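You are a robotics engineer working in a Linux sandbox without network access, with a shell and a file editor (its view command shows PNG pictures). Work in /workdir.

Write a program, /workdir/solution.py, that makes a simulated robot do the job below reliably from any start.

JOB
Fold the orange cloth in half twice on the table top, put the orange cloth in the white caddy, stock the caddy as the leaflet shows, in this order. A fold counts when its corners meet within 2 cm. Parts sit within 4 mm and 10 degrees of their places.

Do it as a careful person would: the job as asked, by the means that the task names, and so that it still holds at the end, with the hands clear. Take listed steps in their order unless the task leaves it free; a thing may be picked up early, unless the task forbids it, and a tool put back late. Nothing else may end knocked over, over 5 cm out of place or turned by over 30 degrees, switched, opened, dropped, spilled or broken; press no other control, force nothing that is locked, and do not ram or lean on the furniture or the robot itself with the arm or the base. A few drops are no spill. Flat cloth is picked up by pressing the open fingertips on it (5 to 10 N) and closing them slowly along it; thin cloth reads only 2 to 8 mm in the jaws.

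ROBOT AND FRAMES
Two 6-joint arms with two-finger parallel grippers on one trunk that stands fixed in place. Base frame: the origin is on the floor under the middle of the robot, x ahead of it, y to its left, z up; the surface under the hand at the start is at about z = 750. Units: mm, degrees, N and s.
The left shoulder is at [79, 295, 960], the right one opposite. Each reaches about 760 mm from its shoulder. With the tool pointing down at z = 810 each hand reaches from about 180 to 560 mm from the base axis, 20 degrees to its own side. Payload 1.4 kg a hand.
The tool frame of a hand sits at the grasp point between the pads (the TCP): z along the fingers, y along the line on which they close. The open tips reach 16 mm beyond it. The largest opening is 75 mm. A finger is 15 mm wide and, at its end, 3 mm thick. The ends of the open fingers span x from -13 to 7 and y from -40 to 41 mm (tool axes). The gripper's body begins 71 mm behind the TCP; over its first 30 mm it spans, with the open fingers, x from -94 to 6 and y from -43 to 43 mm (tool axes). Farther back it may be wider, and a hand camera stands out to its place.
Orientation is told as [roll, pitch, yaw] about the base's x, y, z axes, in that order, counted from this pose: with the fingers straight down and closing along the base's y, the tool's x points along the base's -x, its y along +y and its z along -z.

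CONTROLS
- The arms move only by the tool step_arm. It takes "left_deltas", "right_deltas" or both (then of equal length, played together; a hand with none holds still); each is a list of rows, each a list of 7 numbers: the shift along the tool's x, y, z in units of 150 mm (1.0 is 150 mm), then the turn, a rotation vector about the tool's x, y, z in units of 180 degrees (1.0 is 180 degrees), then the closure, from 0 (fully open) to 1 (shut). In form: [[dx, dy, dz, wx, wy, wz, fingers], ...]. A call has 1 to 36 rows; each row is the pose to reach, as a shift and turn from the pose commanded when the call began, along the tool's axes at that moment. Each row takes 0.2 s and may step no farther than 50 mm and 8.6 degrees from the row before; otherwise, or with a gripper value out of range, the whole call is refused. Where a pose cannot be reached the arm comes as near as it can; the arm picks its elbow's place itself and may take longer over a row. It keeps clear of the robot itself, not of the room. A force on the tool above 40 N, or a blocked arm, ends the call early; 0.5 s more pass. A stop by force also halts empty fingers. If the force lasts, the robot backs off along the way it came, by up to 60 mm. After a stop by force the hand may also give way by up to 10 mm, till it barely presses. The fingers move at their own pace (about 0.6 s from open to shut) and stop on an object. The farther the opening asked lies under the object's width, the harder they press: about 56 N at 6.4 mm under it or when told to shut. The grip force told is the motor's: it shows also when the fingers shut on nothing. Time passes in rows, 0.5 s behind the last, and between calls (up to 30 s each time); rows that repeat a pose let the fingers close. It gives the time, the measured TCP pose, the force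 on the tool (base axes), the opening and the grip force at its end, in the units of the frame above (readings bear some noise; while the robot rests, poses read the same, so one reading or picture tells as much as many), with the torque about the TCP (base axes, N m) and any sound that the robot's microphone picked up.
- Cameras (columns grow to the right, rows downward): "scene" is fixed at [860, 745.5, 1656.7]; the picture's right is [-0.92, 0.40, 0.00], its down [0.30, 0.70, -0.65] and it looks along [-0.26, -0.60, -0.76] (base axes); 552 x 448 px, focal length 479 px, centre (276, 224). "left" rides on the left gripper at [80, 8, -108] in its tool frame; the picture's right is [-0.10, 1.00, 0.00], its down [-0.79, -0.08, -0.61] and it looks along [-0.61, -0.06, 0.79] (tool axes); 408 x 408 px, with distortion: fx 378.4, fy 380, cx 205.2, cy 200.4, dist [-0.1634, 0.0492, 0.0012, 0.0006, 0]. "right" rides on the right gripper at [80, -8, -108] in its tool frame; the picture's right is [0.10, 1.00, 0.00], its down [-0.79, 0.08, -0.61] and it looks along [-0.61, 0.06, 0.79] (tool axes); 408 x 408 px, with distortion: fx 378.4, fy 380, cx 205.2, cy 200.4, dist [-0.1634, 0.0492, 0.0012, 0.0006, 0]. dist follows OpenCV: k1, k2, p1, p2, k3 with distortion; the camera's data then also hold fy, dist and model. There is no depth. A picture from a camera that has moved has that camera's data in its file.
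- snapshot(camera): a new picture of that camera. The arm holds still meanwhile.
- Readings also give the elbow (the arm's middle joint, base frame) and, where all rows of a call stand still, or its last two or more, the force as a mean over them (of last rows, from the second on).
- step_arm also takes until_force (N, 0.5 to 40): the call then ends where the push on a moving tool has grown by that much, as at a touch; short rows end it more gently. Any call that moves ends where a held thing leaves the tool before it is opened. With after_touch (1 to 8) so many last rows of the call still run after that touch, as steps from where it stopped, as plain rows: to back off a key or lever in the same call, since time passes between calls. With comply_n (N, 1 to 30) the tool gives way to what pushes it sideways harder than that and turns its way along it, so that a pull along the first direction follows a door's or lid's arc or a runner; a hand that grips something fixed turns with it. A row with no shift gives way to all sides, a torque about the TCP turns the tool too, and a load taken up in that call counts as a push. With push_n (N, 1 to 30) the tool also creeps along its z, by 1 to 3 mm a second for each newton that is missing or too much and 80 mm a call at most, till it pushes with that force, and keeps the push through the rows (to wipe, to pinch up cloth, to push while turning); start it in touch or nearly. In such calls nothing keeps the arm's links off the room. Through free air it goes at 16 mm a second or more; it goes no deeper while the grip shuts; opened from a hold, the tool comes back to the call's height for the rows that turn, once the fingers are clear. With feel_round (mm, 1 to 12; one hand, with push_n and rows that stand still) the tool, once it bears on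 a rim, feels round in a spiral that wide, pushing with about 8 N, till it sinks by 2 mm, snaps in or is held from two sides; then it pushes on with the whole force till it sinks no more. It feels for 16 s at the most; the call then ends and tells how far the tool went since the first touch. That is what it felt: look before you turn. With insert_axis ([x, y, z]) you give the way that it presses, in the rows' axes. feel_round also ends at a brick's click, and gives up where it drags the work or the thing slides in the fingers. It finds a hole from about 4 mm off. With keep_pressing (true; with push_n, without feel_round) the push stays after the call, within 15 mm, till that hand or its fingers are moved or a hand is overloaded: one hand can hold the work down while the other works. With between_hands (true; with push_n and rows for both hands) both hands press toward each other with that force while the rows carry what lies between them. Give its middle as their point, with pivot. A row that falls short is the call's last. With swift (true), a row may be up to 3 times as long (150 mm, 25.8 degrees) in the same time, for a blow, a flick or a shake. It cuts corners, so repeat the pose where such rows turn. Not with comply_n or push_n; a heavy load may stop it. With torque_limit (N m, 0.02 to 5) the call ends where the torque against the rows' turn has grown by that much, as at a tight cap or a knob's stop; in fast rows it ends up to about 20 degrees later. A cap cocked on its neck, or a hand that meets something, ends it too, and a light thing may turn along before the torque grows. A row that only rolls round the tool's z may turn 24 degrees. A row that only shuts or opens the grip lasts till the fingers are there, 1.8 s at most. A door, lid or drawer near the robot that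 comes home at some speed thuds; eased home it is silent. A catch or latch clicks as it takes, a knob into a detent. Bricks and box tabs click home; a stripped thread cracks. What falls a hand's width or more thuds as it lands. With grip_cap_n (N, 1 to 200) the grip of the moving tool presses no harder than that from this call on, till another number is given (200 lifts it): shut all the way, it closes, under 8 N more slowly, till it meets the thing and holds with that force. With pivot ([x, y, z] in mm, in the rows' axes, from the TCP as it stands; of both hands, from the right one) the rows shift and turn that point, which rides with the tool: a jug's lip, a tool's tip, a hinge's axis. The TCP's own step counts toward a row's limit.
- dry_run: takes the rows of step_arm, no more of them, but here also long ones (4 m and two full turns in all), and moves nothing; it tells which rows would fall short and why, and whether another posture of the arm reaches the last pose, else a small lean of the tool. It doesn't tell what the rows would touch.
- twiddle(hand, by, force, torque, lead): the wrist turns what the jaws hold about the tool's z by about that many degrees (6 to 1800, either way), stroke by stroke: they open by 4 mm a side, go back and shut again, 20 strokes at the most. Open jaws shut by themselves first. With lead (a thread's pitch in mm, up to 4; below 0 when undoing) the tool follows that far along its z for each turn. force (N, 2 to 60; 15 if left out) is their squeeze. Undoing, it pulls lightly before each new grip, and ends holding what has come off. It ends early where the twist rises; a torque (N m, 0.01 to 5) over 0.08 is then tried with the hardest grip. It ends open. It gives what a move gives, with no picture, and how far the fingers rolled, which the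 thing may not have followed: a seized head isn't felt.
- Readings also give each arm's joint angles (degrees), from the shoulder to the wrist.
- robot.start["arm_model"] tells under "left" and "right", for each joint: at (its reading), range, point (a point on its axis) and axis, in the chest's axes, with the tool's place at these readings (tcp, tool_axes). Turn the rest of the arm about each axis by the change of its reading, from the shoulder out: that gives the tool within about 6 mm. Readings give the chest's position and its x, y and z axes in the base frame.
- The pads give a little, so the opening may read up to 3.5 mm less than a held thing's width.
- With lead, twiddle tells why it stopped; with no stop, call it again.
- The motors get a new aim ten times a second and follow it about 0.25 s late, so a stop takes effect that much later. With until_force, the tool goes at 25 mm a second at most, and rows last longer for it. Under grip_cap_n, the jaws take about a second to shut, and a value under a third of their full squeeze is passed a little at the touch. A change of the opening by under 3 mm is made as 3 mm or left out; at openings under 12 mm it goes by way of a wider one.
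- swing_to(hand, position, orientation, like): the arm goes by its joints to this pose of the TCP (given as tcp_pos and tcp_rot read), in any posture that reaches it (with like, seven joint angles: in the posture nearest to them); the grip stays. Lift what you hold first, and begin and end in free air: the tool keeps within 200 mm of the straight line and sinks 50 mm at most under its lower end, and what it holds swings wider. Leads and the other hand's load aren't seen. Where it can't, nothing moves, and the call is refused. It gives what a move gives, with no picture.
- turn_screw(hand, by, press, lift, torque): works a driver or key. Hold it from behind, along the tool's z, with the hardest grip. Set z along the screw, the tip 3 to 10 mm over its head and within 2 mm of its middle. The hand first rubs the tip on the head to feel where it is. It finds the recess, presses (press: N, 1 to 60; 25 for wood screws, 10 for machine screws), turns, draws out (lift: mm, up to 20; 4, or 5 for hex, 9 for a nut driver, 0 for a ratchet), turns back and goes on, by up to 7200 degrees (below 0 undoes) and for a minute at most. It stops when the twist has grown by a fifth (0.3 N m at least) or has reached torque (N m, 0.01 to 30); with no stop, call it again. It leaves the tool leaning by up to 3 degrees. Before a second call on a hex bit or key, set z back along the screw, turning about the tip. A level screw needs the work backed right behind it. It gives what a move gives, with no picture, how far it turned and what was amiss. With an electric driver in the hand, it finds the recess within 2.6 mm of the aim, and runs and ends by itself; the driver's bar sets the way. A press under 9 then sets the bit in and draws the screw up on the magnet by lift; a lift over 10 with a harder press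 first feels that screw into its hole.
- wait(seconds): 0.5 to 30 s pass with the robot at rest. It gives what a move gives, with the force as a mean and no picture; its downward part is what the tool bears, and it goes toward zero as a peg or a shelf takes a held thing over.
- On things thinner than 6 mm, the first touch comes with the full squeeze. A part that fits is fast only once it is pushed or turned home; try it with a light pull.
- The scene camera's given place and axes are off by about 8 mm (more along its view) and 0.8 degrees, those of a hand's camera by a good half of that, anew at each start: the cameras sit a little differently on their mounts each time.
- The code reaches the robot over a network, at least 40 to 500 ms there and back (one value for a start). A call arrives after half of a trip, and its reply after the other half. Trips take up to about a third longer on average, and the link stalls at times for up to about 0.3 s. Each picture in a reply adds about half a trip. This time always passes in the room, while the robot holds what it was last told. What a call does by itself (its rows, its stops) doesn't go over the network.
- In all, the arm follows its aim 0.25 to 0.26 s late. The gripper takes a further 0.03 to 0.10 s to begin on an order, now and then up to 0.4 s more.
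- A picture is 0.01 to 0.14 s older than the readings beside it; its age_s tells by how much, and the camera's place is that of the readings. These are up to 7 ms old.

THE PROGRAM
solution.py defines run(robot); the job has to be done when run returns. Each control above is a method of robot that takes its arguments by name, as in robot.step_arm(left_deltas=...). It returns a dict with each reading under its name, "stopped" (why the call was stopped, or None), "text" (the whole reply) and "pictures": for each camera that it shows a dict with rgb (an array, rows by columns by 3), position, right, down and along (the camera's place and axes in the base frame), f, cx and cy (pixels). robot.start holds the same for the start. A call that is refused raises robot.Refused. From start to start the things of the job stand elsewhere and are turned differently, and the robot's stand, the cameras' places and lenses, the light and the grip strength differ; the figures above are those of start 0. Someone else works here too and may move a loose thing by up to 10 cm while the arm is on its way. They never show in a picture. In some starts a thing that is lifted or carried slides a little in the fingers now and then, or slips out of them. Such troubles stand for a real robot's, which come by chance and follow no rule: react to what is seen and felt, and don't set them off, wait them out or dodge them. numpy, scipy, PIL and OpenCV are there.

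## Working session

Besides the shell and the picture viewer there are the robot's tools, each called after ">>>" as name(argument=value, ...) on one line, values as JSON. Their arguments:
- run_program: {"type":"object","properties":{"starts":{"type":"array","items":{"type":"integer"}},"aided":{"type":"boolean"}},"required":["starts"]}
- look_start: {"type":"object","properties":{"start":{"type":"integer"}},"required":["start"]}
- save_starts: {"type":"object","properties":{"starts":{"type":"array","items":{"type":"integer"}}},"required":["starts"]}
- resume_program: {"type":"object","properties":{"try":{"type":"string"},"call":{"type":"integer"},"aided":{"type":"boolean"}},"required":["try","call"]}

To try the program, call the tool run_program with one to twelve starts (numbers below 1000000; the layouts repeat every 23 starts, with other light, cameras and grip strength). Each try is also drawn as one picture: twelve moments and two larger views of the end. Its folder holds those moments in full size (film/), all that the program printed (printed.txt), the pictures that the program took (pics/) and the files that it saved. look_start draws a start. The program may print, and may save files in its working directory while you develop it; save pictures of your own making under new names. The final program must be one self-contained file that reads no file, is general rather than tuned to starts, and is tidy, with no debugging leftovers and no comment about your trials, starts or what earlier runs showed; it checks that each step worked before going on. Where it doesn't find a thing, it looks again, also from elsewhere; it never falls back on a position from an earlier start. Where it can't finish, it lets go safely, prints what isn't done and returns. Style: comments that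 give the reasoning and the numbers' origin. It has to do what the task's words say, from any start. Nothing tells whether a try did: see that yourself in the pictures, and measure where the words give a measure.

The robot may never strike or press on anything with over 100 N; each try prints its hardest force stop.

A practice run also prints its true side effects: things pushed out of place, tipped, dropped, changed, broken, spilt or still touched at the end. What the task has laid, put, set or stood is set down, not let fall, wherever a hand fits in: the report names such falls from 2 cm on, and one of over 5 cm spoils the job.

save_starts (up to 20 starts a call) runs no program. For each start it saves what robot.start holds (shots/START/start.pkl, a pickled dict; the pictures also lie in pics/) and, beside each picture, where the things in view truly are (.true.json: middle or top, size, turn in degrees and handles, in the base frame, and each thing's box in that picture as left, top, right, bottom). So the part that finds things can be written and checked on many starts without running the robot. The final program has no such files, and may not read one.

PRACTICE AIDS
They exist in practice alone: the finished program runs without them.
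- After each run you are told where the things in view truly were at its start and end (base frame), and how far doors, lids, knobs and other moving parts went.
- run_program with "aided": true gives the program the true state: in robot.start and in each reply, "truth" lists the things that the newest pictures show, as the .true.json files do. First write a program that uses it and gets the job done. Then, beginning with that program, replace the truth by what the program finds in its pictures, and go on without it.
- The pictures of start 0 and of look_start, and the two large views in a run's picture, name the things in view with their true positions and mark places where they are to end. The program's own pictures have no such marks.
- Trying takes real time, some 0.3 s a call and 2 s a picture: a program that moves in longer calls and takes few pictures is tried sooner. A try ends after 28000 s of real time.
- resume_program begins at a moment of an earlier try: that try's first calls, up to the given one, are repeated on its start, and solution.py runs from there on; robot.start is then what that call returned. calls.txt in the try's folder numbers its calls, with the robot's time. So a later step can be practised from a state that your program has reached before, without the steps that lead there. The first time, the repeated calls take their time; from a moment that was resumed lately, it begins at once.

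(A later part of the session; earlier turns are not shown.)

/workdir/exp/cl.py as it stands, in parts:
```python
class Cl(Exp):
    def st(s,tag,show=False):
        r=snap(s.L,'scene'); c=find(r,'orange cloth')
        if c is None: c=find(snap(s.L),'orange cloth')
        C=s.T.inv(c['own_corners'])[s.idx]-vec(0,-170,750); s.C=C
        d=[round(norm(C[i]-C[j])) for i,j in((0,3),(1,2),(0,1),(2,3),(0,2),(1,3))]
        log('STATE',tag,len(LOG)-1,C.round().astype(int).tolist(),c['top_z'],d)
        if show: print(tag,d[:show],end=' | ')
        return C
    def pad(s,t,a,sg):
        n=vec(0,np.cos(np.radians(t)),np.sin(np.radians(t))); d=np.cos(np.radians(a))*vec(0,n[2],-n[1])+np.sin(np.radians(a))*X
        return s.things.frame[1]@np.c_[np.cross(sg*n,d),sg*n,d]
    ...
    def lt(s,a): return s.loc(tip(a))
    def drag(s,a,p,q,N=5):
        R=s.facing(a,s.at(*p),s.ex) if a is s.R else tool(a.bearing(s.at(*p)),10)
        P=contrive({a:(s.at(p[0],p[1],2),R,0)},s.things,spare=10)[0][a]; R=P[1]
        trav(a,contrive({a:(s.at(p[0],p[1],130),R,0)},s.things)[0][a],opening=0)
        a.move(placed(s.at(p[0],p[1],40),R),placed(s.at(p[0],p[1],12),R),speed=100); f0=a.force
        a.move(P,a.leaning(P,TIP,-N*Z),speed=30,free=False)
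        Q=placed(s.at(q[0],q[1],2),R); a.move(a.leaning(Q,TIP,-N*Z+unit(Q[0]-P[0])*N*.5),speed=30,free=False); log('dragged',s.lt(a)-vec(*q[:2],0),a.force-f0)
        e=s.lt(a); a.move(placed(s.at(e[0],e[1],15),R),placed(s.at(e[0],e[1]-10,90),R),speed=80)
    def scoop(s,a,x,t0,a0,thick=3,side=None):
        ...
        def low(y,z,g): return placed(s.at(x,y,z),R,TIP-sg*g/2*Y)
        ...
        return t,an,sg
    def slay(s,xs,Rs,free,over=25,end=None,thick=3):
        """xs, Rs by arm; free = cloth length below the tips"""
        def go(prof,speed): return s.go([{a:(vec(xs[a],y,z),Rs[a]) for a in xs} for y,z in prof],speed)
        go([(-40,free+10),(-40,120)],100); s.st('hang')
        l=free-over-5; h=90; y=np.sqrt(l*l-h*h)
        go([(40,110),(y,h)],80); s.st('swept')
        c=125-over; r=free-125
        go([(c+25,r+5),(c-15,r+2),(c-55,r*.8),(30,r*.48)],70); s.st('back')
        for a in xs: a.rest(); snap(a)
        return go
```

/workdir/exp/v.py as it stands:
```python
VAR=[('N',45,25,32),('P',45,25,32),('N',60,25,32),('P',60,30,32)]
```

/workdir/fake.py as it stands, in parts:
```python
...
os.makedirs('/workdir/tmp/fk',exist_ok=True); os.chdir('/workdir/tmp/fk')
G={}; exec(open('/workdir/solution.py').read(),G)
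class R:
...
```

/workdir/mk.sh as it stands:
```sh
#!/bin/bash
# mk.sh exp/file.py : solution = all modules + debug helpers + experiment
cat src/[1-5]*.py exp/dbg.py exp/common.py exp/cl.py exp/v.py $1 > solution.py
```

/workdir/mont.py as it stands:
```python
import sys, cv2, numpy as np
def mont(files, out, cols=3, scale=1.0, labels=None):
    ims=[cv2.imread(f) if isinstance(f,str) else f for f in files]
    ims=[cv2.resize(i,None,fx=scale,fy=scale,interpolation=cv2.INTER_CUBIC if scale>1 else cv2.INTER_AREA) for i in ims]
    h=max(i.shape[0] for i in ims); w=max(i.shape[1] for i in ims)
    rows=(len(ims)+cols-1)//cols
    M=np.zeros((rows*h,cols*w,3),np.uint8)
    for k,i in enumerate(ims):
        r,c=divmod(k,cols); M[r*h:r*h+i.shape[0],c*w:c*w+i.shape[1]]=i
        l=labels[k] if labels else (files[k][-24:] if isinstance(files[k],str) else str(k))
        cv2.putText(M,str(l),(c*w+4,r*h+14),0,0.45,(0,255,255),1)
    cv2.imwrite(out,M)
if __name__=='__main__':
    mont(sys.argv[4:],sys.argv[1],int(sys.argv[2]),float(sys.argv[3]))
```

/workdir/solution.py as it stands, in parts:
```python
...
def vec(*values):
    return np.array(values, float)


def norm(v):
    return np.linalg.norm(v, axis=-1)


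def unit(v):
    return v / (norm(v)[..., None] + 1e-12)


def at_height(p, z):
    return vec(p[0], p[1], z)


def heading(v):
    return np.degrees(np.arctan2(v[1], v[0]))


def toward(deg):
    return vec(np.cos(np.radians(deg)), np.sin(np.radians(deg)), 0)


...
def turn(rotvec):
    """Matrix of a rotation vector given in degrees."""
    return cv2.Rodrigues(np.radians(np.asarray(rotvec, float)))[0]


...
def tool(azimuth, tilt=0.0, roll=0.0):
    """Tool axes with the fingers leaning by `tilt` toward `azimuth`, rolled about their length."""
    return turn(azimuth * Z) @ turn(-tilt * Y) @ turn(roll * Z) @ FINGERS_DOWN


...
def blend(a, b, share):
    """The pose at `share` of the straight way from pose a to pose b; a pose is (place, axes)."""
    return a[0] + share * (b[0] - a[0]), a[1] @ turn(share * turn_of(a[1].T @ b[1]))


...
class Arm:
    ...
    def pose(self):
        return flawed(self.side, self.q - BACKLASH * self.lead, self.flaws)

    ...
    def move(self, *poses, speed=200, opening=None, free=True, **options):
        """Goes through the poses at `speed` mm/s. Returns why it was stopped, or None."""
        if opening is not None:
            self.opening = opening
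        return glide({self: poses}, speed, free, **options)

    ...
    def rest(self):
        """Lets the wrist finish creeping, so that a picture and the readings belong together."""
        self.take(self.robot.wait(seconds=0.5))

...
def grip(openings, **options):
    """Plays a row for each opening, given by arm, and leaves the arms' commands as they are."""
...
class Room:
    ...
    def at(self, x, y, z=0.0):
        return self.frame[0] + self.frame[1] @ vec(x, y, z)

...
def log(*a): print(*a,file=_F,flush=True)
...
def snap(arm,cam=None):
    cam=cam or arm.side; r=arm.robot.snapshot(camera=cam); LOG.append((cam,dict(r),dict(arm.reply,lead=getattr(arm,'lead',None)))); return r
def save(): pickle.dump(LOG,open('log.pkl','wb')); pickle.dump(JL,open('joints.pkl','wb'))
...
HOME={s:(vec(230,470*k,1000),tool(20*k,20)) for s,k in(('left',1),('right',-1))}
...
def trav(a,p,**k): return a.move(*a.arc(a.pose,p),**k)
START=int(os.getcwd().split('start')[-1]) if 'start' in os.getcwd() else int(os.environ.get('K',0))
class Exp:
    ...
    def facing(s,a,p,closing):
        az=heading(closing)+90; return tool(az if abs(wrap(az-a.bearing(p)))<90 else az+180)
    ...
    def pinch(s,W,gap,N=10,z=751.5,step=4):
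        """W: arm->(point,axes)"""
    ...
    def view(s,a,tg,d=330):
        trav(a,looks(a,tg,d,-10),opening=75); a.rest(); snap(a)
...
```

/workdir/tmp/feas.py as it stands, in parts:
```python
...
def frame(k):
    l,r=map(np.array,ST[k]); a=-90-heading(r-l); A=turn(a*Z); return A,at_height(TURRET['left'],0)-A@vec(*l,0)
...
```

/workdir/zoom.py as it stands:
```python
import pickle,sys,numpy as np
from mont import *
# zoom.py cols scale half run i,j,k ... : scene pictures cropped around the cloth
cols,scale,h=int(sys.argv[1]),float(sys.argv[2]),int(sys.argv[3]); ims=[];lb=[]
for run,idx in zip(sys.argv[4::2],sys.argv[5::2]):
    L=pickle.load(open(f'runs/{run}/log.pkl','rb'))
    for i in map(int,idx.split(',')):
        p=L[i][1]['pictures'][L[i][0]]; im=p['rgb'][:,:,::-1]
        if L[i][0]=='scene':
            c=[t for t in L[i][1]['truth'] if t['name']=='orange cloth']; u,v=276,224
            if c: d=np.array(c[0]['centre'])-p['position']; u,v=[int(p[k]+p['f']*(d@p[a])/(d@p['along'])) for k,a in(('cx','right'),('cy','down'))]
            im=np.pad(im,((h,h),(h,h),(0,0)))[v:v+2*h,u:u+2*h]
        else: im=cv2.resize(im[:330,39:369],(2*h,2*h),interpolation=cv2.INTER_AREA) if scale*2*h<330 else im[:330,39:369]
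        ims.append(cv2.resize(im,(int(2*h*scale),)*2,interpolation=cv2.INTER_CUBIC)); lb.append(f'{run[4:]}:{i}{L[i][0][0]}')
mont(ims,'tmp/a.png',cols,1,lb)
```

View /workdir/tmp/a.png

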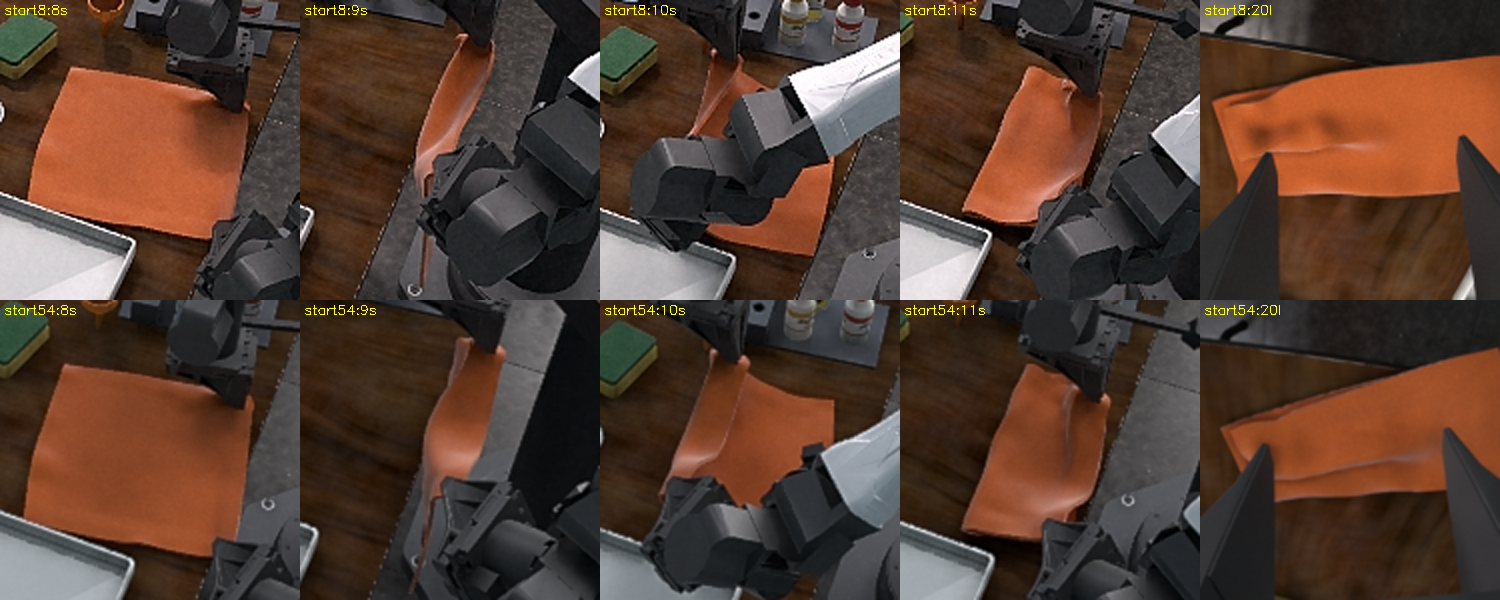

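```bash
cd /workdir
python3 - <<'E'
s=open('exp/cl.py').read()
s=s[:s.index("    def slay(")]
s+='''    def slay(s,xs,Rs,free,low,over=25):
        """xs, Rs, free (effective length), low (index of the corners that land) by arm"""
        def go(prof,speed):
            pts=[]
            for f in prof:
                p={a:vec(xs[a],*f(a)) for a in xs}
                if len(p)==2:
                    d=p[s.R]-p[s.L]; p[s.L][0]=p[s.R][0]-np.sqrt(max(d[0]**2-d[1]**2-d[2]**2,.3*d[0]**2))
                pts.append({a:(p[a],Rs[a]) for a in xs})
            return s.go(pts,speed)
        m=max(free.values())
        go([lambda a:(-40,m+35),lambda a:(-40,free[a]-85)],100); s.st('hang')
        want={a:free[a]-over-18 for a in xs}
        for k in range(3):
            far=lambda a:np.sqrt(max(want[a]**2-80**2,400))
            go([lambda a:(20,90),lambda a:(far(a),80),lambda a:(far(a)*.55+10,85),lambda a:(20,50)],80); C=s.st('back')
            o={a:min(hang(C[i]) for i in low[a]) for a in xs}; log('over',list(o.values())); print('o',[round(x) for x in o.values()],end=' ')
            if max(o.values())<over+7: break
            for a in xs: want[a]+=(o[a]-over)*.9
        for a in xs: a.rest(); snap(a)
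    def lay(s,end,Rs):
        s.go([{a:(end[a]+vec(0,y,z),Rs[a]) for a in Rs} for y,z in((4,16),(0,0))],50); s.st('laid')
        for a in Rs: snap(a)
    def unpinch(s,a,g):
        grip({a:[g,g+8]}); s.go([{a:(s.lt(a)+vec(0,-y,z),a.pose[1])} for y,z in((0,30),(20,130))],80,g); trav(a,HOME[a.side])
    def letgo(s,a,g=22):
        grip({a:[g,g]}); P=a.pose; d=unit(at_height(P[1][:,2],0)+s.ey); a.move((P[0]-d*40-Z*5,P[1]),(P[0]-d*75+Z*30,P[1]),speed=50); a.rest(); snap(a)
    def fold1(s,t0=50,over=25,g=32,xr=350,shift=6):
        E=s; L,Rt,at=E.L,E.R,E.at
        NL,NR,FR,FL=E.st('start'); u=unit(NR-NL); v=np.cross(Z,u)
        p=NL+u*45+v*(over+8); E.drag(L,p,p-Y*(over+NL[1]+4))
        NL,NR,FR,FL=E.st('dragged')
        t,an,sg=E.scoop(L,NL[0]+20,t0,20); NL,NR,FR,FL=E.st('scooped'); oL=NL-E.lt(L); log('in hand',oL)
        u=unit(at_height(NR-FR,0))@turn(-90*Z); v=np.cross(Z,u); gu=E.things.frame[1]@u
        p=NR-u*(g/2+9)+v*15
        G=E.pinch({Rt:(at(*p),E.facing(Rt,at(*p),gu))},g); assert Rt.gap>2
        C=E.st('pinched'); oR=C[1]-E.lt(Rt); log('in hand',oR)
        span=norm((p-E.lt(L))[:2])-(g-5)/2-2
        Rs={L:E.pad(t,an,sg),Rt:turn(-heading(u)*Z)@G[Rt]}; xs={L:xr-span,Rt:xr}
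        E.go([{a:(E.lt(a)+Z*z,Rs[a]) for a in Rs} for z in(20,60)],60)
        E.slay(xs,Rs,{L:196,Rt:160},{L:[3],Rt:[2]},over); NL,NR,FR,FL=E.C
        x0=FL[0]-oL[0]+shift
        E.lay({L:vec(x0,norm(oL[1:])-hang(FL),6),Rt:vec(x0+span,15-hang(FR),9)},Rs)
        E.unpinch(Rt,g); E.st('rel'); E.letgo(L)
        return E.st('F1',2)
def hang(c): return -c[1] if c[1]>-3 else np.hypot(c[1],min(c[2]-3,0))*(1+.25*min(1,abs(min(c[2]-3,0))/40)*(abs(c[1])>8))
'''
open('exp/cl.py','w').write(s)
E
cat > exp/e11.py <<'E'
def run(robot):
  try:
    E=Cl(robot); L,Rt=E.L,E.R; V=VAR[START//23%len(VAR)]; kind,t0,h,ym=V; print(V,end=' '); ex,ey=E.ex,E.ey; at=E.at; over=25
    NL,NR,FR,FL=E.fold1(); E.view(L,at((NL[0]+NR[0])/2,30,0),300)
    xr=min(NR[0],FR[0]); xl=max(NL[0],FL[0])
    if kind in('RL','LR'):
        s=1 if kind=='RL' else -1; x0,x1=(xr,xl)[::s]; i,j=((1,2),(0,3))[::s]
        t,an,sg=E.scoop(L,x0-22*s,t0,-10*s,side=(s,)); C=E.st('scooped'); o=(C[i[0]]+C[i[1]])/2-E.lt(L); log('in hand',o)
        B=(C[j[0]]+C[j[1]])/2; p0=E.lt(L); p1=vec(B[0]+o[0],norm(o[1:])-hang(B),11); R0=E.pad(t,an,sg); pts=[]
        for k in np.linspace(0,1,9)[1:]:
            w=np.sin(np.pi*k); p=p0+(p1-p0)*(.5-.5*np.cos(np.pi*k))+vec(0,ym*w,h*w)
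            R=E.pad(t+(75-t)*w,an*(1-2*k),sg)@turn(-s*180*k*Z); pts.append({L:(p,R)})
        E.go(pts[:4],70); E.st('mid'); snap(L); E.go(pts[4:],70); E.st('laid'); snap(L); E.letgo(L,24)
    else:
        t,an,sg=E.scoop(L,xr-20,t0,-30,side=(-1,)); C=E.st('scooped'); o=(C[1]+C[2])/2-E.lt(L); log('in hand',o)
        l0=E.lt(L); R0={L:L.pose[1]}; Rs={L:E.pad(45,45,sg)}; span=70; r0=l0+Y*span
        if kind=='two':
            p=vec(xr-18,122-(hang(NR)+hang(FR))/2-32,0); G=E.pinch({Rt:(at(*p),tool(heading(-ex)))},34,z=754); assert Rt.gap>2
            r0=E.lt(Rt); span=norm((l0-r0)[:2])-14; R0[Rt]=G[Rt]; Rs[Rt]=turn(-90*Z)@G[Rt]
        xs={a:360-span*(a is L) for a in Rs}; m0=(l0+r0)/2; m1=vec(360-span/2,-40,240); pts=[]
        for k,z in((0,25),(0,90),(.25,170),(.5,220),(.75,240),(1,240)):
            m=at_height(m0+(m1-m0)*k,z); d=toward(90-90*k)*span/2
            pts.append({a:(m+(d if a is Rt else -d),blend((Z,R0[a]),(Z,Rs[a]),k)[1]) for a in Rs})
        E.go(pts,90); E.slay(xs,Rs,{a:185 for a in Rs},{a:[0,3] for a in Rs},over); NL,NR,FR,FL=E.C; B=(NL+FL)/2
        end={L:vec(B[0]+norm(o[1:]),o[0]-hang(B),12),Rt:vec(B[0]+norm(o[1:])+span,18-hang(B),12)}
        E.lay({a:end[a] for a in Rs},Rs)
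        if Rt in Rs: E.unpinch(Rt,34)
        E.letgo(L,24)
    C=E.st('F2',6); E.view(L,at(C[:,0].mean()+(-50 if kind=='LR' else 50),30,0),260)
  except AssertionError: print('stop')
  finally: save()
E
echo "VAR=[('two',45,0,0),('one',45,0,0),('RL',55,100,10),('LR',55,100,10),('RL',55,70,40),('LR',55,115,50)]" > exp/v.py; ./mk.sh exp/e11.py; sed 's/; assert [^;]*$//' solution.py > tmp/sol.py; sed -i 's#/workdir/solution.py#/workdir/tmp/sol.py#' fake.py; for k in 8 31 54 77; do K=$k python3 fake.py 8; grep " way" tmp/fk/log.txt | awk '$2>0.8' | cut -c1-100; done
```

```text
('two', 45, 0, 0) s 74.9 [74.9] o [-285, -286] F1 [242, 246] | s 74.9 [74.9] o [-285, -285] F2 [242, 246, 248, 215, 338, 334] | time 166.90000000000006
 way 82.1 [(array([-2., -3.,  2.]), 22), (array([-33.,  -9.,  52.]), 5)]
 way 60.8 [(array([-6., -8.,  6.]), 31), (array([-33.,  -9.,  42.]), 5)]
 way 156.0 [(array([-6., -7., -8.]), 3)]
('one', 45, 0, 0) s 74.9 [74.9] o [-285, -286] F1 [242, 246] | s 74.9 o [-285] F2 [242, 246, 248, 215, 338, 334] | time 142.60000000000002
('RL', 55, 100, 10) s 74.9 [74.9] o [-285, -286] F1 [242, 246] | s 74.9 F2 [242, 246, 248, 215, 338, 334] | time 136.2
('LR', 55, 100, 10) s 74.9 [74.9] o [-285, -286] F1 [242, 246] | s 74.9 F2 [242, 246, 248, 215, 338, 334] | time 136.79999999999998
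```

>>> run_program(starts=[8,31,54,77,100,123], aided=true)

```text
start 8: the program ran to its end; ended at 163 s after 89 calls; force stops 0; side effects: table is still touched; picture: runs/017_start8/film.png
truly, at the start (base frame, mm): orange cloth middle [515.0, 10.0, 754.0], its own corners [[518.0, 184.0, 754.0], [340.0, 11.0, 753.0], [523.0, -154.0, 753.0], [674.0, -1.0, 753.0]], 97% lying open; table top top [885.0, -34.0, 750.0], turned -45.0 degrees; white caddy top [723.0, 210.0, 754.0], turned -135.0 degrees; sealed blue spray middle [287.0, -175.0, 814.0], turned -39.0 degrees; small refill bottle middle [338.0, -135.0, 800.0], turned -66.0 degrees; small water bottle middle [273.0, -100.0, 800.0], turned 128.0 degrees; orange funnel middle [458.0, -160.0, 781.0], turned -48.0 degrees; neck brush middle [340.0, -220.0, 812.0], turned -39.0 degrees; kit board middle [313.0, -150.0, 769.0], turned -129.0 degrees; wiping cloth middle [429.0, -343.0, 760.0], its own corners [[440.0, -290.0, 753.0], [548.0, -319.0, 753.0], [481.0, -387.0, 760.0], [297.0, -335.0, 767.0]], 65% lying open; sponge middle [580.0, -169.0, 766.0]; small funnel middle [665.0, -78.0, 784.0], turned -45.0 degrees; label middle [635.0, -333.0, 751.0], turned -45.0 degrees
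truly, at the end (base frame, mm): orange cloth middle [490.0, 88.0, 761.0], its own corners [[585.0, 155.0, 789.0], [397.0, 31.0, 805.0], [376.0, 46.0, 754.0], [566.0, 187.0, 753.0]], 39% lying open; table top top [885.0, -34.0, 750.0], turned -45.0 degrees; white caddy top [723.0, 210.0, 754.0], turned -135.0 degrees; sealed blue spray middle [287.0, -175.0, 814.0], turned -39.0 degrees; small refill bottle middle [338.0, -135.0, 800.0], turned -66.0 degrees; small water bottle middle [273.0, -100.0, 800.0], turned 128.0 degrees; orange funnel middle [458.0, -160.0, 781.0], turned -48.0 degrees; neck brush middle [340.0, -220.0, 812.0], turned -39.0 degrees; kit board middle [313.0, -150.0, 769.0], turned -129.0 degrees; wiping cloth middle [429.0, -343.0, 760.0], its own corners [[440.0, -290.0, 753.0], [548.0, -319.0, 753.0], [481.0, -387.0, 760.0], [297.0, -335.0, 767.0]], 65% lying open; sponge middle [580.0, -169.0, 766.0]; small funnel middle [665.0, -78.0, 784.0], turned -45.0 degrees; bottle carton lid middle [569.0, -527.0, 878.0], turned to -0.0 degrees (shut 0.0, open 150.0); bottle carton middle [576.0, -519.0, 814.0], turned -45.0 degrees; white caddy middle [743.0, 191.0, 768.0], turned -135.0 degrees
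truly, parts that move: bottle carton lid turns from 0 (shut) to 150 (open) degrees: -0 at the start, -0 to -0 on the way, -0 at the end; black spray button slides from 0 (shut) to 6 (open) mm: -0 at the start, -0 to -0 on the way, -0 at the end; white spray button slides from 0 (shut) to 6 (open) mm: -0 at the start, -0 to -0 on the way, -0 at the end
('two', 45, 0, 0) s 2.9 [3.2] o [152, 181] o [-74, -45] F1 [52, 57] | s 28.1 stop

start 31: the program ran to its end; ended at 178 s after 110 calls; force stops 0; side effects: none; picture: runs/017_start31/film.png
truly, at the start (base frame, mm): orange cloth middle [515.0, 10.0, 754.0], its own corners [[518.0, 184.0, 754.0], [340.0, 11.0, 753.0], [523.0, -154.0, 753.0], [674.0, -1.0, 753.0]], 97% lying open; table top top [885.0, -34.0, 750.0], turned -45.0 degrees; white caddy top [723.0, 210.0, 754.0], turned -135.0 degrees; sealed blue spray middle [287.0, -175.0, 814.0], turned -39.0 degrees; small refill bottle middle [338.0, -135.0, 800.0], turned -66.0 degrees; small water bottle middle [273.0, -100.0, 800.0], turned 128.0 degrees; orange funnel middle [458.0, -160.0, 781.0], turned -48.0 degrees; neck brush middle [340.0, -220.0, 812.0], turned -39.0 degrees; kit board middle [313.0, -150.0, 769.0], turned -129.0 degrees; wiping cloth middle [429.0, -343.0, 760.0], its own corners [[439.0, -290.0, 753.0], [548.0, -319.0, 753.0], [480.0, -387.0, 760.0], [297.0, -335.0, 767.0]], 65% lying open; sponge middle [580.0, -170.0, 766.0]; label middle [635.0, -333.0, 751.0], turned -45.0 degrees; label middle [659.0, -309.0, 751.0], turned -45.0 degrees; small funnel middle [665.0, -78.0, 784.0], turned -45.0 degrees; label backing card middle [665.0, -339.0, 750.0], turned -45.0 degrees; bottle carton middle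 [576.0, -520.0, 814.0], turned -45.0 degrees
truly, at the end (base frame, mm): orange cloth middle [431.0, 127.0, 761.0], its own corners [[447.0, 209.0, 734.0], [435.0, 205.0, 763.0], [422.0, 203.0, 756.0], [432.0, 202.0, 736.0]], 25% lying open; table top top [885.0, -34.0, 750.0], turned -45.0 degrees; sealed blue spray middle [287.0, -175.0, 814.0], turned -39.0 degrees; small refill bottle middle [338.0, -135.0, 800.0], turned -66.0 degrees; small water bottle middle [273.0, -100.0, 800.0], turned 128.0 degrees; wiping cloth middle [429.0, -343.0, 760.0], its own corners [[439.0, -290.0, 753.0], [548.0, -319.0, 753.0], [480.0, -387.0, 760.0], [297.0, -335.0, 767.0]], 65% lying open; small funnel middle [665.0, -78.0, 784.0], turned -45.0 degrees; kit board middle [313.0, -150.0, 769.0], turned -129.0 degrees; sponge middle [580.0, -170.0, 766.0]; bottle carton lid middle [569.0, -527.0, 878.0], turned to -0.0 degrees (shut 0.0, open 150.0); white caddy middle [743.0, 190.0, 768.0], turned -135.0 degrees; bottle carton middle [576.0, -520.0, 814.0], turned -45.0 degrees; dust cap middle [740.0, -172.0, 862.0], turned -5.0 degrees; black spray button middle [740.0, -172.0, 863.0], slid to -0.0 (shut 0.0, open 6.0); sprayer middle [740.0, -172.0, 806.0], turned -5.0 degrees; spray bottle middle [740.0, -172.0, 798.0], turned -5.0 degrees
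truly, parts that move: black spray button slides from 0 (shut) to 6 (open) mm: -0 at the start, -0 to -0 on the way, -0 at the end; bottle carton lid turns from 0 (shut) to 150 (open) degrees: -0 at the start, -0 to -0 on the way, -0 at the end
('one', 45, 0, 0) s 4.2 [7.3] o [-9, 43] o [-4, 13] F1 [29, 6] | s 4.8 o [55] o [0] F2 [17, 15, 32, 22, 34, 27] |

start 54: the program ran to its end; ended at 165 s after 106 calls; force stops 0; side effects: none; picture: runs/017_start54/film.png
truly, at the start (base frame, mm): orange cloth middle [515.0, 10.0, 754.0], its own corners [[518.0, 184.0, 754.0], [340.0, 11.0, 753.0], [523.0, -154.0, 753.0], [674.0, -1.0, 753.0]], 97% lying open; table top top [885.0, -34.0, 750.0], turned -45.0 degrees; white caddy top [723.0, 210.0, 754.0], turned -135.0 degrees; sealed blue spray middle [287.0, -175.0, 814.0], turned -39.0 degrees; small refill bottle middle [338.0, -135.0, 800.0], turned -66.0 degrees; small water bottle middle [273.0, -100.0, 800.0], turned 128.0 degrees; orange funnel middle [458.0, -160.0, 781.0], turned -48.0 degrees; neck brush middle [340.0, -220.0, 812.0], turned -39.0 degrees; wiping cloth middle [429.0, -343.0, 760.0], its own corners [[440.0, -290.0, 753.0], [548.0, -319.0, 753.0], [481.0, -387.0, 760.0], [297.0, -335.0, 767.0]], 65% lying open; bottle carton lid middle [569.0, -527.0, 878.0], turned to -0.0 degrees (shut 0.0, open 150.0); kit board middle [313.0, -150.0, 769.0], turned -129.0 degrees; bottle carton middle [576.0, -519.0, 814.0], turned -45.0 degrees
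truly, at the end (base frame, mm): orange cloth middle [491.0, 83.0, 759.0], its own corners [[594.0, 149.0, 769.0], [413.0, -9.0, 775.0], [386.0, 12.0, 755.0], [548.0, 191.0, 753.0]], 38% lying open; table top top [885.0, -34.0, 750.0], turned -45.0 degrees; white caddy top [724.0, 211.0, 754.0], turned -135.0 degrees; sealed blue spray middle [287.0, -175.0, 814.0], turned -39.0 degrees; small water bottle middle [273.0, -100.0, 800.0], turned 128.0 degrees; orange funnel middle [458.0, -160.0, 781.0], turned -48.0 degrees; kit board middle [313.0, -150.0, 769.0], turned -129.0 degrees; wiping cloth middle [429.0, -343.0, 760.0], its own corners [[440.0, -290.0, 753.0], [548.0, -319.0, 753.0], [481.0, -387.0, 760.0], [297.0, -335.0, 767.0]], 65% lying open; small funnel middle [665.0, -78.0, 784.0], turned -45.0 degrees; sponge middle [580.0, -169.0, 766.0]; bottle carton lid middle [569.0, -527.0, 878.0], turned to -0.0 degrees (shut 0.0, open 150.0); white caddy middle [743.0, 191.0, 768.0], turned -135.0 degrees; bottle carton middle [576.0, -519.0, 814.0], turned -45.0 degrees; black spray button middle [740.0, -172.0, 863.0], slid to -0.0 (shut 0.0, open 6.0); sprayer middle [740.0, -172.0, 806.0], turned -5.0 degrees; spray bottle middle [740.0, -172.0, 798.0], turned -5.0 degrees
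truly, parts that move: bottle carton lid turns from 0 (shut) to 150 (open) degrees: -0 at the start, -0 to -0 on the way, -0 at the end; black spray button slides from 0 (shut) to 6 (open) mm: -0 at the start, -0 to -0 on the way, -0 at the end; white spray button slides from 0 (shut) to 6 (open) mm: -0 at the start, -0 to -0 on the way, -0 at the end
('RL', 55, 100, 10) s 2.7 [8.5] o [142, 224] o [-75, -76] F1 [64, 40] | s 6.8 F2 [63, 40, 244, 242, 253, 243] |

start 77: the program crashed; ended at 171 s after 97 calls; force stops 0; side effects: kit cloth is still touched; picture: runs/017_start77/film.png
truly, at the start (base frame, mm): orange cloth middle [515.0, 10.0, 754.0], its own corners [[518.0, 184.0, 754.0], [340.0, 11.0, 753.0], [523.0, -154.0, 753.0], [674.0, -1.0, 753.0]], 97% lying open; table top top [885.0, -34.0, 750.0], turned -45.0 degrees; white caddy top [723.0, 210.0, 754.0], turned -135.0 degrees; sealed blue spray middle [287.0, -175.0, 814.0], turned -39.0 degrees; small refill bottle middle [338.0, -135.0, 800.0], turned -66.0 degrees; small water bottle middle [273.0, -100.0, 800.0], turned 128.0 degrees; orange funnel middle [458.0, -160.0, 781.0], turned -48.0 degrees; neck brush middle [340.0, -220.0, 812.0], turned -39.0 degrees; kit board middle [313.0, -150.0, 769.0], turned -129.0 degrees; wiping cloth middle [429.0, -343.0, 760.0], its own corners [[439.0, -290.0, 753.0], [548.0, -319.0, 753.0], [480.0, -387.0, 760.0], [297.0, -335.0, 767.0]], 65% lying open; sponge middle [580.0, -170.0, 766.0]; label middle [635.0, -333.0, 751.0], turned -45.0 degrees; label middle [659.0, -309.0, 751.0], turned -45.0 degrees; bottle carton lid middle [569.0, -527.0, 878.0], turned to -0.0 degrees (shut 0.0, open 150.0); small funnel middle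 [665.0, -78.0, 784.0], turned -45.0 degrees; label backing card middle [665.0, -339.0, 750.0], turned -45.0 degrees
truly, at the end (base frame, mm): orange cloth middle [400.0, 78.0, 767.0], its own corners [[353.0, 54.0, 770.0], [340.0, 57.0, 758.0], [330.0, 71.0, 753.0], [335.0, 49.0, 780.0]], 24% lying open; table top top [885.0, -34.0, 750.0], turned -45.0 degrees; white caddy top [723.0, 210.0, 754.0], turned -135.0 degrees; sealed blue spray middle [287.0, -175.0, 814.0], turned -39.0 degrees; small refill bottle middle [338.0, -135.0, 800.0], turned -66.0 degrees; small water bottle middle [273.0, -100.0, 800.0], turned 128.0 degrees; orange funnel middle [458.0, -160.0, 781.0], turned -48.0 degrees; neck brush middle [340.0, -220.0, 812.0], turned -39.0 degrees; kit board middle [313.0, -150.0, 769.0], turned -129.0 degrees; wiping cloth middle [429.0, -343.0, 760.0], its own corners [[439.0, -290.0, 753.0], [548.0, -319.0, 753.0], [480.0, -387.0, 760.0], [297.0, -335.0, 767.0]], 65% lying open; sponge middle [580.0, -170.0, 766.0]; small funnel middle [665.0, -78.0, 784.0], turned -45.0 degrees; bottle carton lid middle [569.0, -527.0, 878.0], turned to -0.0 degrees (shut 0.0, open 150.0); bottle carton middle [576.0, -520.0, 814.0], turned -45.0 degrees; white caddy middle [743.0, 190.0, 768.0], turned -135.0 degrees
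truly, parts that move: bottle carton lid turns from 0 (shut) to 150 (open) degrees: -0 at the start, -0 to -0 on the way, -0 at the end; black spray button slides from 0 (shut) to 6 (open) mm: -0 at the start, -0 to -0 on the way, -0 at the end; white spray button slides from 0 (shut) to 6 (open) mm: -0 at the start, -0 to -0 on the way, -0 at the end
('LR', 55, 100, 10) s 4.4 [7.8] o [1, 73] o [5, 6] F1 [25, 20] | s 7.3 Traceback (most recent call last):
  File "<frozen runpy>", line 203, in _run_module_as_main
  File "<frozen runpy>", line 88, in _run_code
  File "solution.py", line 950, in run
    E.go(pts[:4],70); E.st('mid'); snap(L); E.go(pts[4:],70); E.st('laid'); snap(L); E.letgo(L,24)
                                                                                     ~~~~~~~^^^^^^
  File "solution.py", line 917, in letgo
    grip({a:[g,g]}); P=a.pose; d=unit(at_height(P[1][:,2],0)+s.ey); a.move((P[0]-d*40-Z*5,P[1]),(P[0]-d*75+Z*30,P[1]),speed=50); a.rest(); snap(a)
                                                                    ~~~~~~^^^^^^^^^^^^^^^^^^^^^^^^^^^^^^^^^^^^^^^^^^^^^^^^^^^^^
  File "solution.py", line 230, in move
    return glide({self: poses}, speed, free, **options)
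  File "solution.py", line 307, in glide
    return drive(dict(zip(ways, sample([[arm.pose, *way] for arm, way in ways.items()], speed))), free, **options)
  File "solution.py", line 751, in drive
    qb={a:a.q for a in paths}; s=_drive(paths,free,**o)
                                 ~~~~~~^^^^^^^^^^^^^^^^
  File "solution.py", line 276, in drive
    for goal in zip(*[arm.commands(paths[arm]) for arm in arms]):
                      ~~~~~~~~~~~~^^^^^^^^^^^^
  File "solution.py", line 201, in commands
    raise Trouble(f"the {self.side} arm cannot reach {pose[0].round()}")
<run_path>.Trouble: the left arm cannot reach [311. 108. 775.]

start 100: the program ran to its end; ended at 68 s after 41 calls; force stops 0; side effects: table is still touched; kit cloth is still touched; picture: runs/017_start100/film.png
truly, at the start (base frame, mm): orange cloth middle [515.0, 10.0, 754.0], its own corners [[518.0, 184.0, 754.0], [340.0, 11.0, 753.0], [523.0, -154.0, 753.0], [674.0, -1.0, 753.0]], 97% lying open; table top top [885.0, -34.0, 750.0], turned -45.0 degrees; white caddy top [723.0, 210.0, 754.0], turned -135.0 degrees; sealed blue spray middle [287.0, -175.0, 814.0], turned -39.0 degrees; small refill bottle middle [338.0, -135.0, 800.0], turned -66.0 degrees; small water bottle middle [273.0, -100.0, 800.0], turned 128.0 degrees; orange funnel middle [458.0, -160.0, 781.0], turned -48.0 degrees; neck brush middle [340.0, -220.0, 812.0], turned -39.0 degrees; kit board middle [313.0, -150.0, 769.0], turned -129.0 degrees; wiping cloth middle [429.0, -343.0, 760.0], its own corners [[439.0, -290.0, 753.0], [548.0, -319.0, 753.0], [480.0, -387.0, 760.0], [297.0, -335.0, 767.0]], 65% lying open; sponge middle [580.0, -170.0, 766.0]; label middle [635.0, -333.0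, 751.0], turned -45.0 degrees; small funnel middle [665.0, -78.0, 784.0], turned -45.0 degrees; label middle [659.0, -309.0, 751.0], turned -45.0 degrees; dust cap middle [740.0, -172.0, 862.0], turned -5.0 degrees; bottle carton lid middle [569.0, -527.0, 878.0], turned to -0.0 degrees (shut 0.0, open 150.0)
truly, at the end (base frame, mm): orange cloth middle [496.0, 60.0, 753.0], its own corners [[464.0, 231.0, 759.0], [325.0, 29.0, 753.0], [529.0, -107.0, 753.0], [658.0, 88.0, 753.0]], 100% lying open; table top top [885.0, -34.0, 750.0], turned -45.0 degrees; white caddy top [723.0, 210.0, 754.0], turned -135.0 degrees; small refill bottle middle [338.0, -135.0, 800.0], turned -66.0 degrees; orange funnel middle [458.0, -160.0, 781.0], turned -48.0 degrees; neck brush middle [340.0, -220.0, 812.0], turned -39.0 degrees; white caddy middle [743.0, 190.0, 768.0], turned -135.0 degrees; wiping cloth middle [429.0, -343.0, 760.0], its own corners [[439.0, -290.0, 753.0], [548.0, -319.0, 753.0], [480.0, -387.0, 760.0], [297.0, -335.0, 767.0]], 65% lying open; small funnel middle [665.0, -78.0, 784.0], turned -45.0 degrees; bottle carton lid middle [569.0, -527.0, 878.0], turned to -0.0 degrees (shut 0.0, open 150.0); kit board middle [313.0, -150.0, 769.0], turned -129.0 degrees; sponge middle [580.0, -170.0, 766.0]; bottle carton middle [576.0, -520.0, 814.0], turned -45.0 degrees
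truly, parts that move: bottle carton lid turns from 0 (shut) to 150 (open) degrees: -0 at the start, -0 to -0 on the way, -0 at the end; black spray button slides from 0 (shut) to 6 (open) mm: -0 at the start, -0 to -0 on the way, -0 at the end
('RL', 55, 70, 40) s 26.2 stop

start 123: the program ran to its end; ended at 81 s after 41 calls; force stops 0; side effects: table is still touched; kit cloth is still touched; picture: runs/017_start123/film.png
truly, at the start (base frame, mm): orange cloth middle [515.0, 10.0, 754.0], its own corners [[518.0, 184.0, 754.0], [340.0, 11.0, 753.0], [523.0, -154.0, 753.0], [674.0, -1.0, 753.0]], 97% lying open; table top top [885.0, -34.0, 750.0], turned -45.0 degrees; white caddy top [723.0, 210.0, 754.0], turned -135.0 degrees; sealed blue spray middle [287.0, -175.0, 814.0], turned -39.0 degrees; small refill bottle middle [338.0, -135.0, 800.0], turned -66.0 degrees; small water bottle middle [273.0, -100.0, 800.0], turned 128.0 degrees; orange funnel middle [458.0, -160.0, 781.0], turned -48.0 degrees; neck brush middle [340.0, -220.0, 812.0], turned -39.0 degrees; kit board middle [313.0, -150.0, 769.0], turned -129.0 degrees; wiping cloth middle [429.0, -343.0, 760.0], its own corners [[440.0, -290.0, 753.0], [548.0, -319.0, 753.0], [481.0, -387.0, 760.0], [297.0, -335.0, 767.0]], 65% lying open; sponge middle [580.0, -169.0, 766.0]; small funnel middle [665.0, -78.0, 784.0], turned -45.0 degrees; label middle [635.0, -333.0, 751.0], turned -45.0 degrees
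truly, at the end (base frame, mm): orange cloth middle [497.0, 57.0, 753.0], its own corners [[473.0, 228.0, 752.0], [326.0, 29.0, 753.0], [528.0, -110.0, 753.0], [660.0, 82.0, 753.0]], 100% lying open; table top top [885.0, -34.0, 750.0], turned -45.0 degrees; white caddy top [723.0, 210.0, 754.0], turned -135.0 degrees; sealed blue spray middle [287.0, -175.0, 814.0], turned -39.0 degrees; small refill bottle middle [338.0, -135.0, 800.0], turned -66.0 degrees; small water bottle middle [273.0, -100.0, 800.0], turned 128.0 degrees; orange funnel middle [458.0, -160.0, 781.0], turned -48.0 degrees; neck brush middle [340.0, -220.0, 812.0], turned -39.0 degrees; white caddy middle [743.0, 191.0, 768.0], turned -135.0 degrees; wiping cloth middle [429.0, -343.0, 760.0], its own corners [[440.0, -290.0, 753.0], [548.0, -319.0, 753.0], [481.0, -387.0, 760.0], [297.0, -335.0, 767.0]], 65% lying open; small funnel middle [665.0, -78.0, 784.0], turned -45.0 degrees; bottle carton lid middle [569.0, -527.0, 878.0], turned to -0.0 degrees (shut 0.0, open 150.0); sponge middle [580.0, -169.0, 766.0]; kit board middle [313.0, -150.0, 769.0], turned -129.0 degrees; bottle carton middle [576.0, -519.0, 814.0], turned -45.0 degrees
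truly, parts that move: bottle carton lid turns from 0 (shut) to 150 (open) degrees: -0 at the start, -0 to -0 on the way, -0 at the end; black spray button slides from 0 (shut) to 6 (open) mm: -0 at the start, -0 to -0 on the way, -0 at the end; white spray button slides from 0 (shut) to 6 (open) mm: -0 at the start, -0 to -0 on the way, -0 at the end
('LR', 55, 115, 50) s 28.4 stop
```

```bash
cd /workdir; for s in 31 77; do grep -E "STATE|in hand|over|scoop|dragged" runs/017_start$s/log.txt | cut -c1-130|tail -n +2; echo; done; grep -E "STATE" runs/017_start8/log.txt | cut -c1-130|tail -n +5|head -3;  grep -B7 -E "^scooped" runs/017_start100/log.txt | cut -c1-130; python3 zoom.py 6 2 75 017_start31 22,27,28,29,34,35 017_start77 22,27,28,29,30,31
```

```text
dragged [  4.3 -16.   -9.2] [ 2.3 -1.4  0.2]
STATE dragged 1 [[175, -24, -39], [415, 11, 3], [351, 246, 3], [127, 190, 3]] 768.0 [223, 244, 246, 230, 325, 339]
scoop (0.0, 50, 20, -1)
scooped 4.2 [198.5  -0.8   5. ]
STATE scooped 6 [[175, -9, -4], [414, 10, 3], [349, 246, 3], [127, 181, 3]] 772.0 [196, 244, 241, 230, 308, 334]
in hand [-23.9  -8.1  -9. ]
STATE pinched 8 [[173, -9, -5], [409, 15, 3], [351, 241, 3], [127, 181, 3]] 772.0 [196, 234, 238, 232, 307, 327]
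in hand [22.6 -3.8  8. ]
STATE hang 9 [[158, -35, 99], [374, -43, 69], [336, -30, -110], [106, -29, -52]] 879.0 [160, 183, 218, 237, 274, 294]
STATE back 10 [[156, 24, 34], [373, 15, 46], [355, -32, -17], [120, 9, 3]] 817.0 [50, 81, 217, 240, 213, 257]
over [np.float64(-9.486760670653695), np.float64(42.67498249688968)]
STATE back 11 [[155, 26, 39], [373, 19, 46], [368, -13, 9], [127, 4, 3]] 819.0 [51, 49, 218, 242, 219, 250]
over [np.float64(-3.8299064211613256), np.float64(13.140656327315838)]
STATE laid 14 [[140, 29, 6], [354, -2, 9], [364, -15, 5], [126, 7, 3]] 778.0 [26, 17, 216, 239, 228, 229]
STATE rel 17 [[140, 29, 6], [361, -15, 8], [363, -15, 3], [126, 7, 3]] 778.0 [26, 6, 225, 239, 228, 236]
STATE F1 19 [[136, 21, 9], [361, -15, 8], [363, -15, 3], [122, -3, 3]] 777.0 [29, 6, 227, 241, 230, 239]
scoop (0.0, 45, -30, -1)
scooped 4.8 [339.8   4.4   6.8]
STATE scooped 25 [[136, 21, 9], [359, -17, 29], [363, -10, 19], [122, -3, 3]] 779.0 [29, 14, 226, 242, 229, 238]
in hand [ 21.2 -17.8  17.2]
STATE hang 26 [[255, -41, -104], [267, -63, 126], [279, -65, 125], [221, -65, -98]] 876.0 [42, 12, 231, 230, 232, 229]
STATE back 27 [[207, -20, -36], [267, -3, 69], [279, -5, 68], [216, -24, -34]] 819.0 [10, 12, 122, 122, 128, 117]
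over [np.float64(54.607234795355595)]
STATE back 28 [[202, 0, 3], [267, 0, 72], [279, -3, 71], [216, -8, 8]] 822.0 [17, 13, 95, 89, 103, 82]
over [np.float64(0.41273426595796536)]
STATE laid 30 [[202, -12, 2], [217, -5, 43], [229, -7, 41], [217, -19, 9]] 810.0 [18, 12, 44, 36, 48, 37]
STATE F2 33 [[196, -24, -16], [207, -30, 13], [218, -38, 6], [211, -30, -14]] 805.0 [17, 15, 32, 22, 34, 27]

dragged [  3.4 -16.6  -8.9] [ 2.4 -1.9 -0.7]
STATE dragged 1 [[175, -23, -40], [415, 7, 3], [355, 244, 3], [129, 187, 3]] 768.0 [219, 244, 246, 233, 325, 338]
scoop (0.0, 50, 20, -1)
scooped 4.4 [194.    0.7   4.5]
STATE scooped 6 [[168, -7, -3], [413, 3, 3], [351, 241, 3], [128, 181, 3]] 771.0 [192, 246, 245, 232, 309, 336]
in hand [-25.7  -7.5  -7.5]
STATE pinched 8 [[177, -7, -2], [404, 8, 5], [357, 233, 3], [127, 180, 3]] 772.0 [193, 230, 228, 236, 300, 326]
in hand [20.9 -3.8  7.5]
STATE hang 9 [[154, -32, 104], [363, -47, 64], [328, -3, -116], [108, -44, -53]] 880.0 [164, 189, 213, 233, 282, 280]
STATE back 10 [[150, 19, 37], [362, 12, 40], [344, -24, -50], [112, -1, 3]] 814.0 [55, 98, 212, 239, 217, 253]
over [np.float64(1.1198410471444902), np.float64(72.5961890427671)]
STATE back 11 [[151, 24, 41], [363, 14, 41], [377, -6, 9], [135, -5, 3]] 819.0 [50, 40, 212, 242, 230, 232]
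over [np.float64(4.655374953077228), np.float64(6.069588515450363)]
STATE laid 14 [[146, 13, 6], [359, 1, 8], [374, -7, 9], [134, -5, 3]] 784.0 [22, 18, 213, 240, 229, 224]
STATE rel 17 [[148, 17, 7], [375, 9, 10], [373, -10, 7], [137, -3, 3]] 785.0 [22, 20, 228, 236, 226, 239]
STATE F1 19 [[146, 15, 9], [375, 9, 10], [373, -10, 7], [134, -6, 3]] 781.0 [25, 20, 229, 239, 228, 242]
scoop (0.0, 55, 10, -1)
scooped 7.3 [168.    0.2   6.3]
STATE scooped 25 [[147, 7, 9], [376, 10, 10], [374, -10, 7], [134, -9, 12]] 780.0 [21, 21, 229, 240, 228, 243]
in hand [-27.7  -1.    4.2]
STATE mid 26 [[261, 22, 137], [376, 12, 9], [375, -9, 7], [251, 4, 148]] 898.0 [24, 21, 173, 188, 176, 187]
STATE laid 28 [[373, 19, 18], [379, 7, 10], [375, -9, 6], [386, 7, 31]] 786.0 [21, 17, 15, 32, 30, 22]

STATE hang 9 [[153, -59, 128], [360, -64, 67], [315, -47, -161], [95, -49, -91]] 878.0 [227, 233, 216, 231, 331, 309]
STATE back 10 [[148, 2, 66], [359, -7, 48], [361, -5, -178], [121, -5, -149]] 816.0 [217, 226, 212, 241, 323, 309]
STATE back 11 [[151, 0, 66], [361, -2, 41], [366, 45, 9], [127, 74, 3]] 816.0 [100, 57, 212, 240, 226, 249]
scoop (0.0, 50, 20, -1)
go l [409.9 264.2 869.2] e [-0.   1.9 -1.8] [1.  0.2 0.1] F [ 2.2  1.2 -0.1] gap 70.2 t 57.1  
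go l [432.9 241.3 761. ] e [-0.9  0.7  0.9] [-0.1  0.2 -0. ] F [-2.3  1.1  1.1] gap 70.2 t 59.1  
go l [469.7 204.5 754. ] e [ 0.3 -0.5  0.5] [ 0.1  0.1 -0. ] F [-1.7  0.4  0.4] gap 70.2 t 62.7  
go l [464.9 209.3 760.8] e [-0.5  0.4 -2. ] [0.4 0.5 0.3] F [ 1.   0.5 -1.1] gap 46.2 t 64.2  
go l [460.9 213.3 763.7] e [ 0.2 -1.  -7.5] [ 1.  -0.9 -0.6] F [ 3.6 -1.1 -0.7] gap 26.7 t 65.7  
go l [459.8 214.4 763.3] e [ 0.8 -1.7 -7.3] [ 0.8 -1.2 -0.6] F [ 4.1 -2.1  0.3] gap 26.2 t 67.0  
scooped 26.2 [185.3   2.3  -3.3]Traceback (most recent call last):
  File "/workdir/zoom.py", line 8, in <module>
    p=L[i][1]['pictures'][L[i][0]]; im=p['rgb'][:,:,::-1]
      ~^^^
IndexError: list index out of range
```

View /workdir/tmp/a.png

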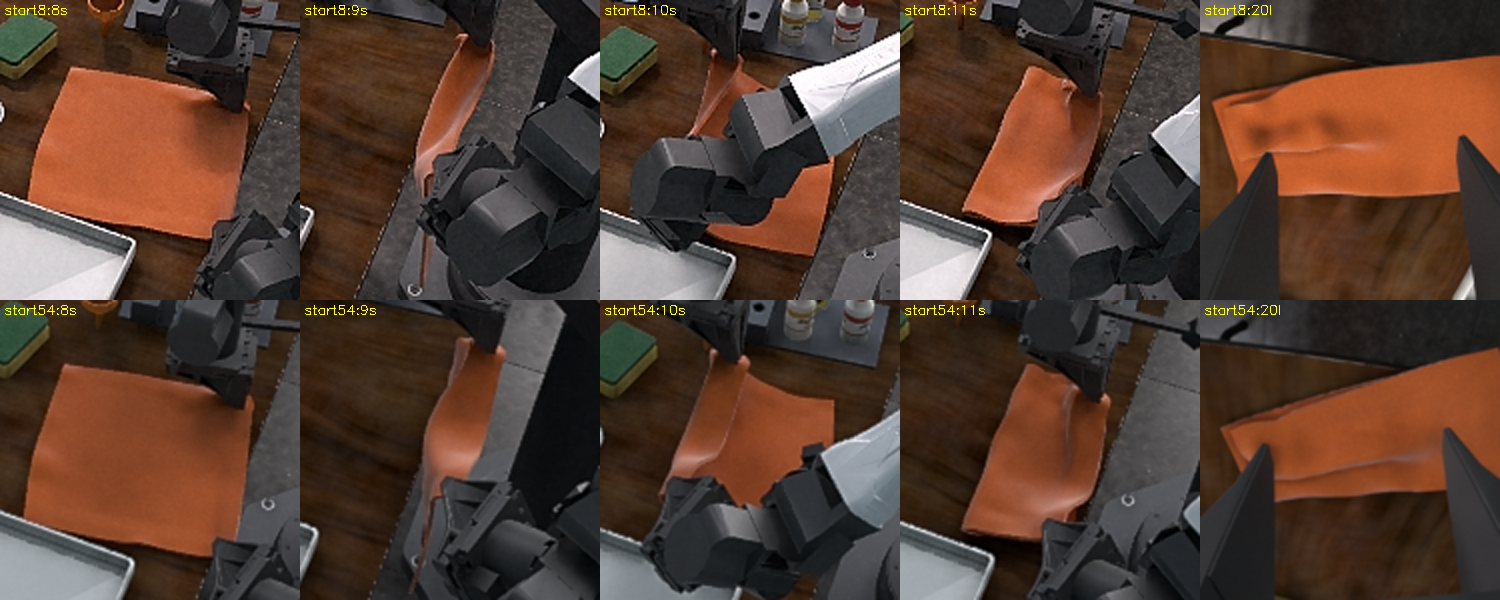

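```bash
cd /workdir; sed -i 's/        p=L\[i\]/        i=min(i,len(L)-1); p=L[i]/' zoom.py; python3 zoom.py 6 2 75 017_start31 22,26,28,29,33,34 017_start77 20,25,26,27,28,29
```

```text
(no output)
```

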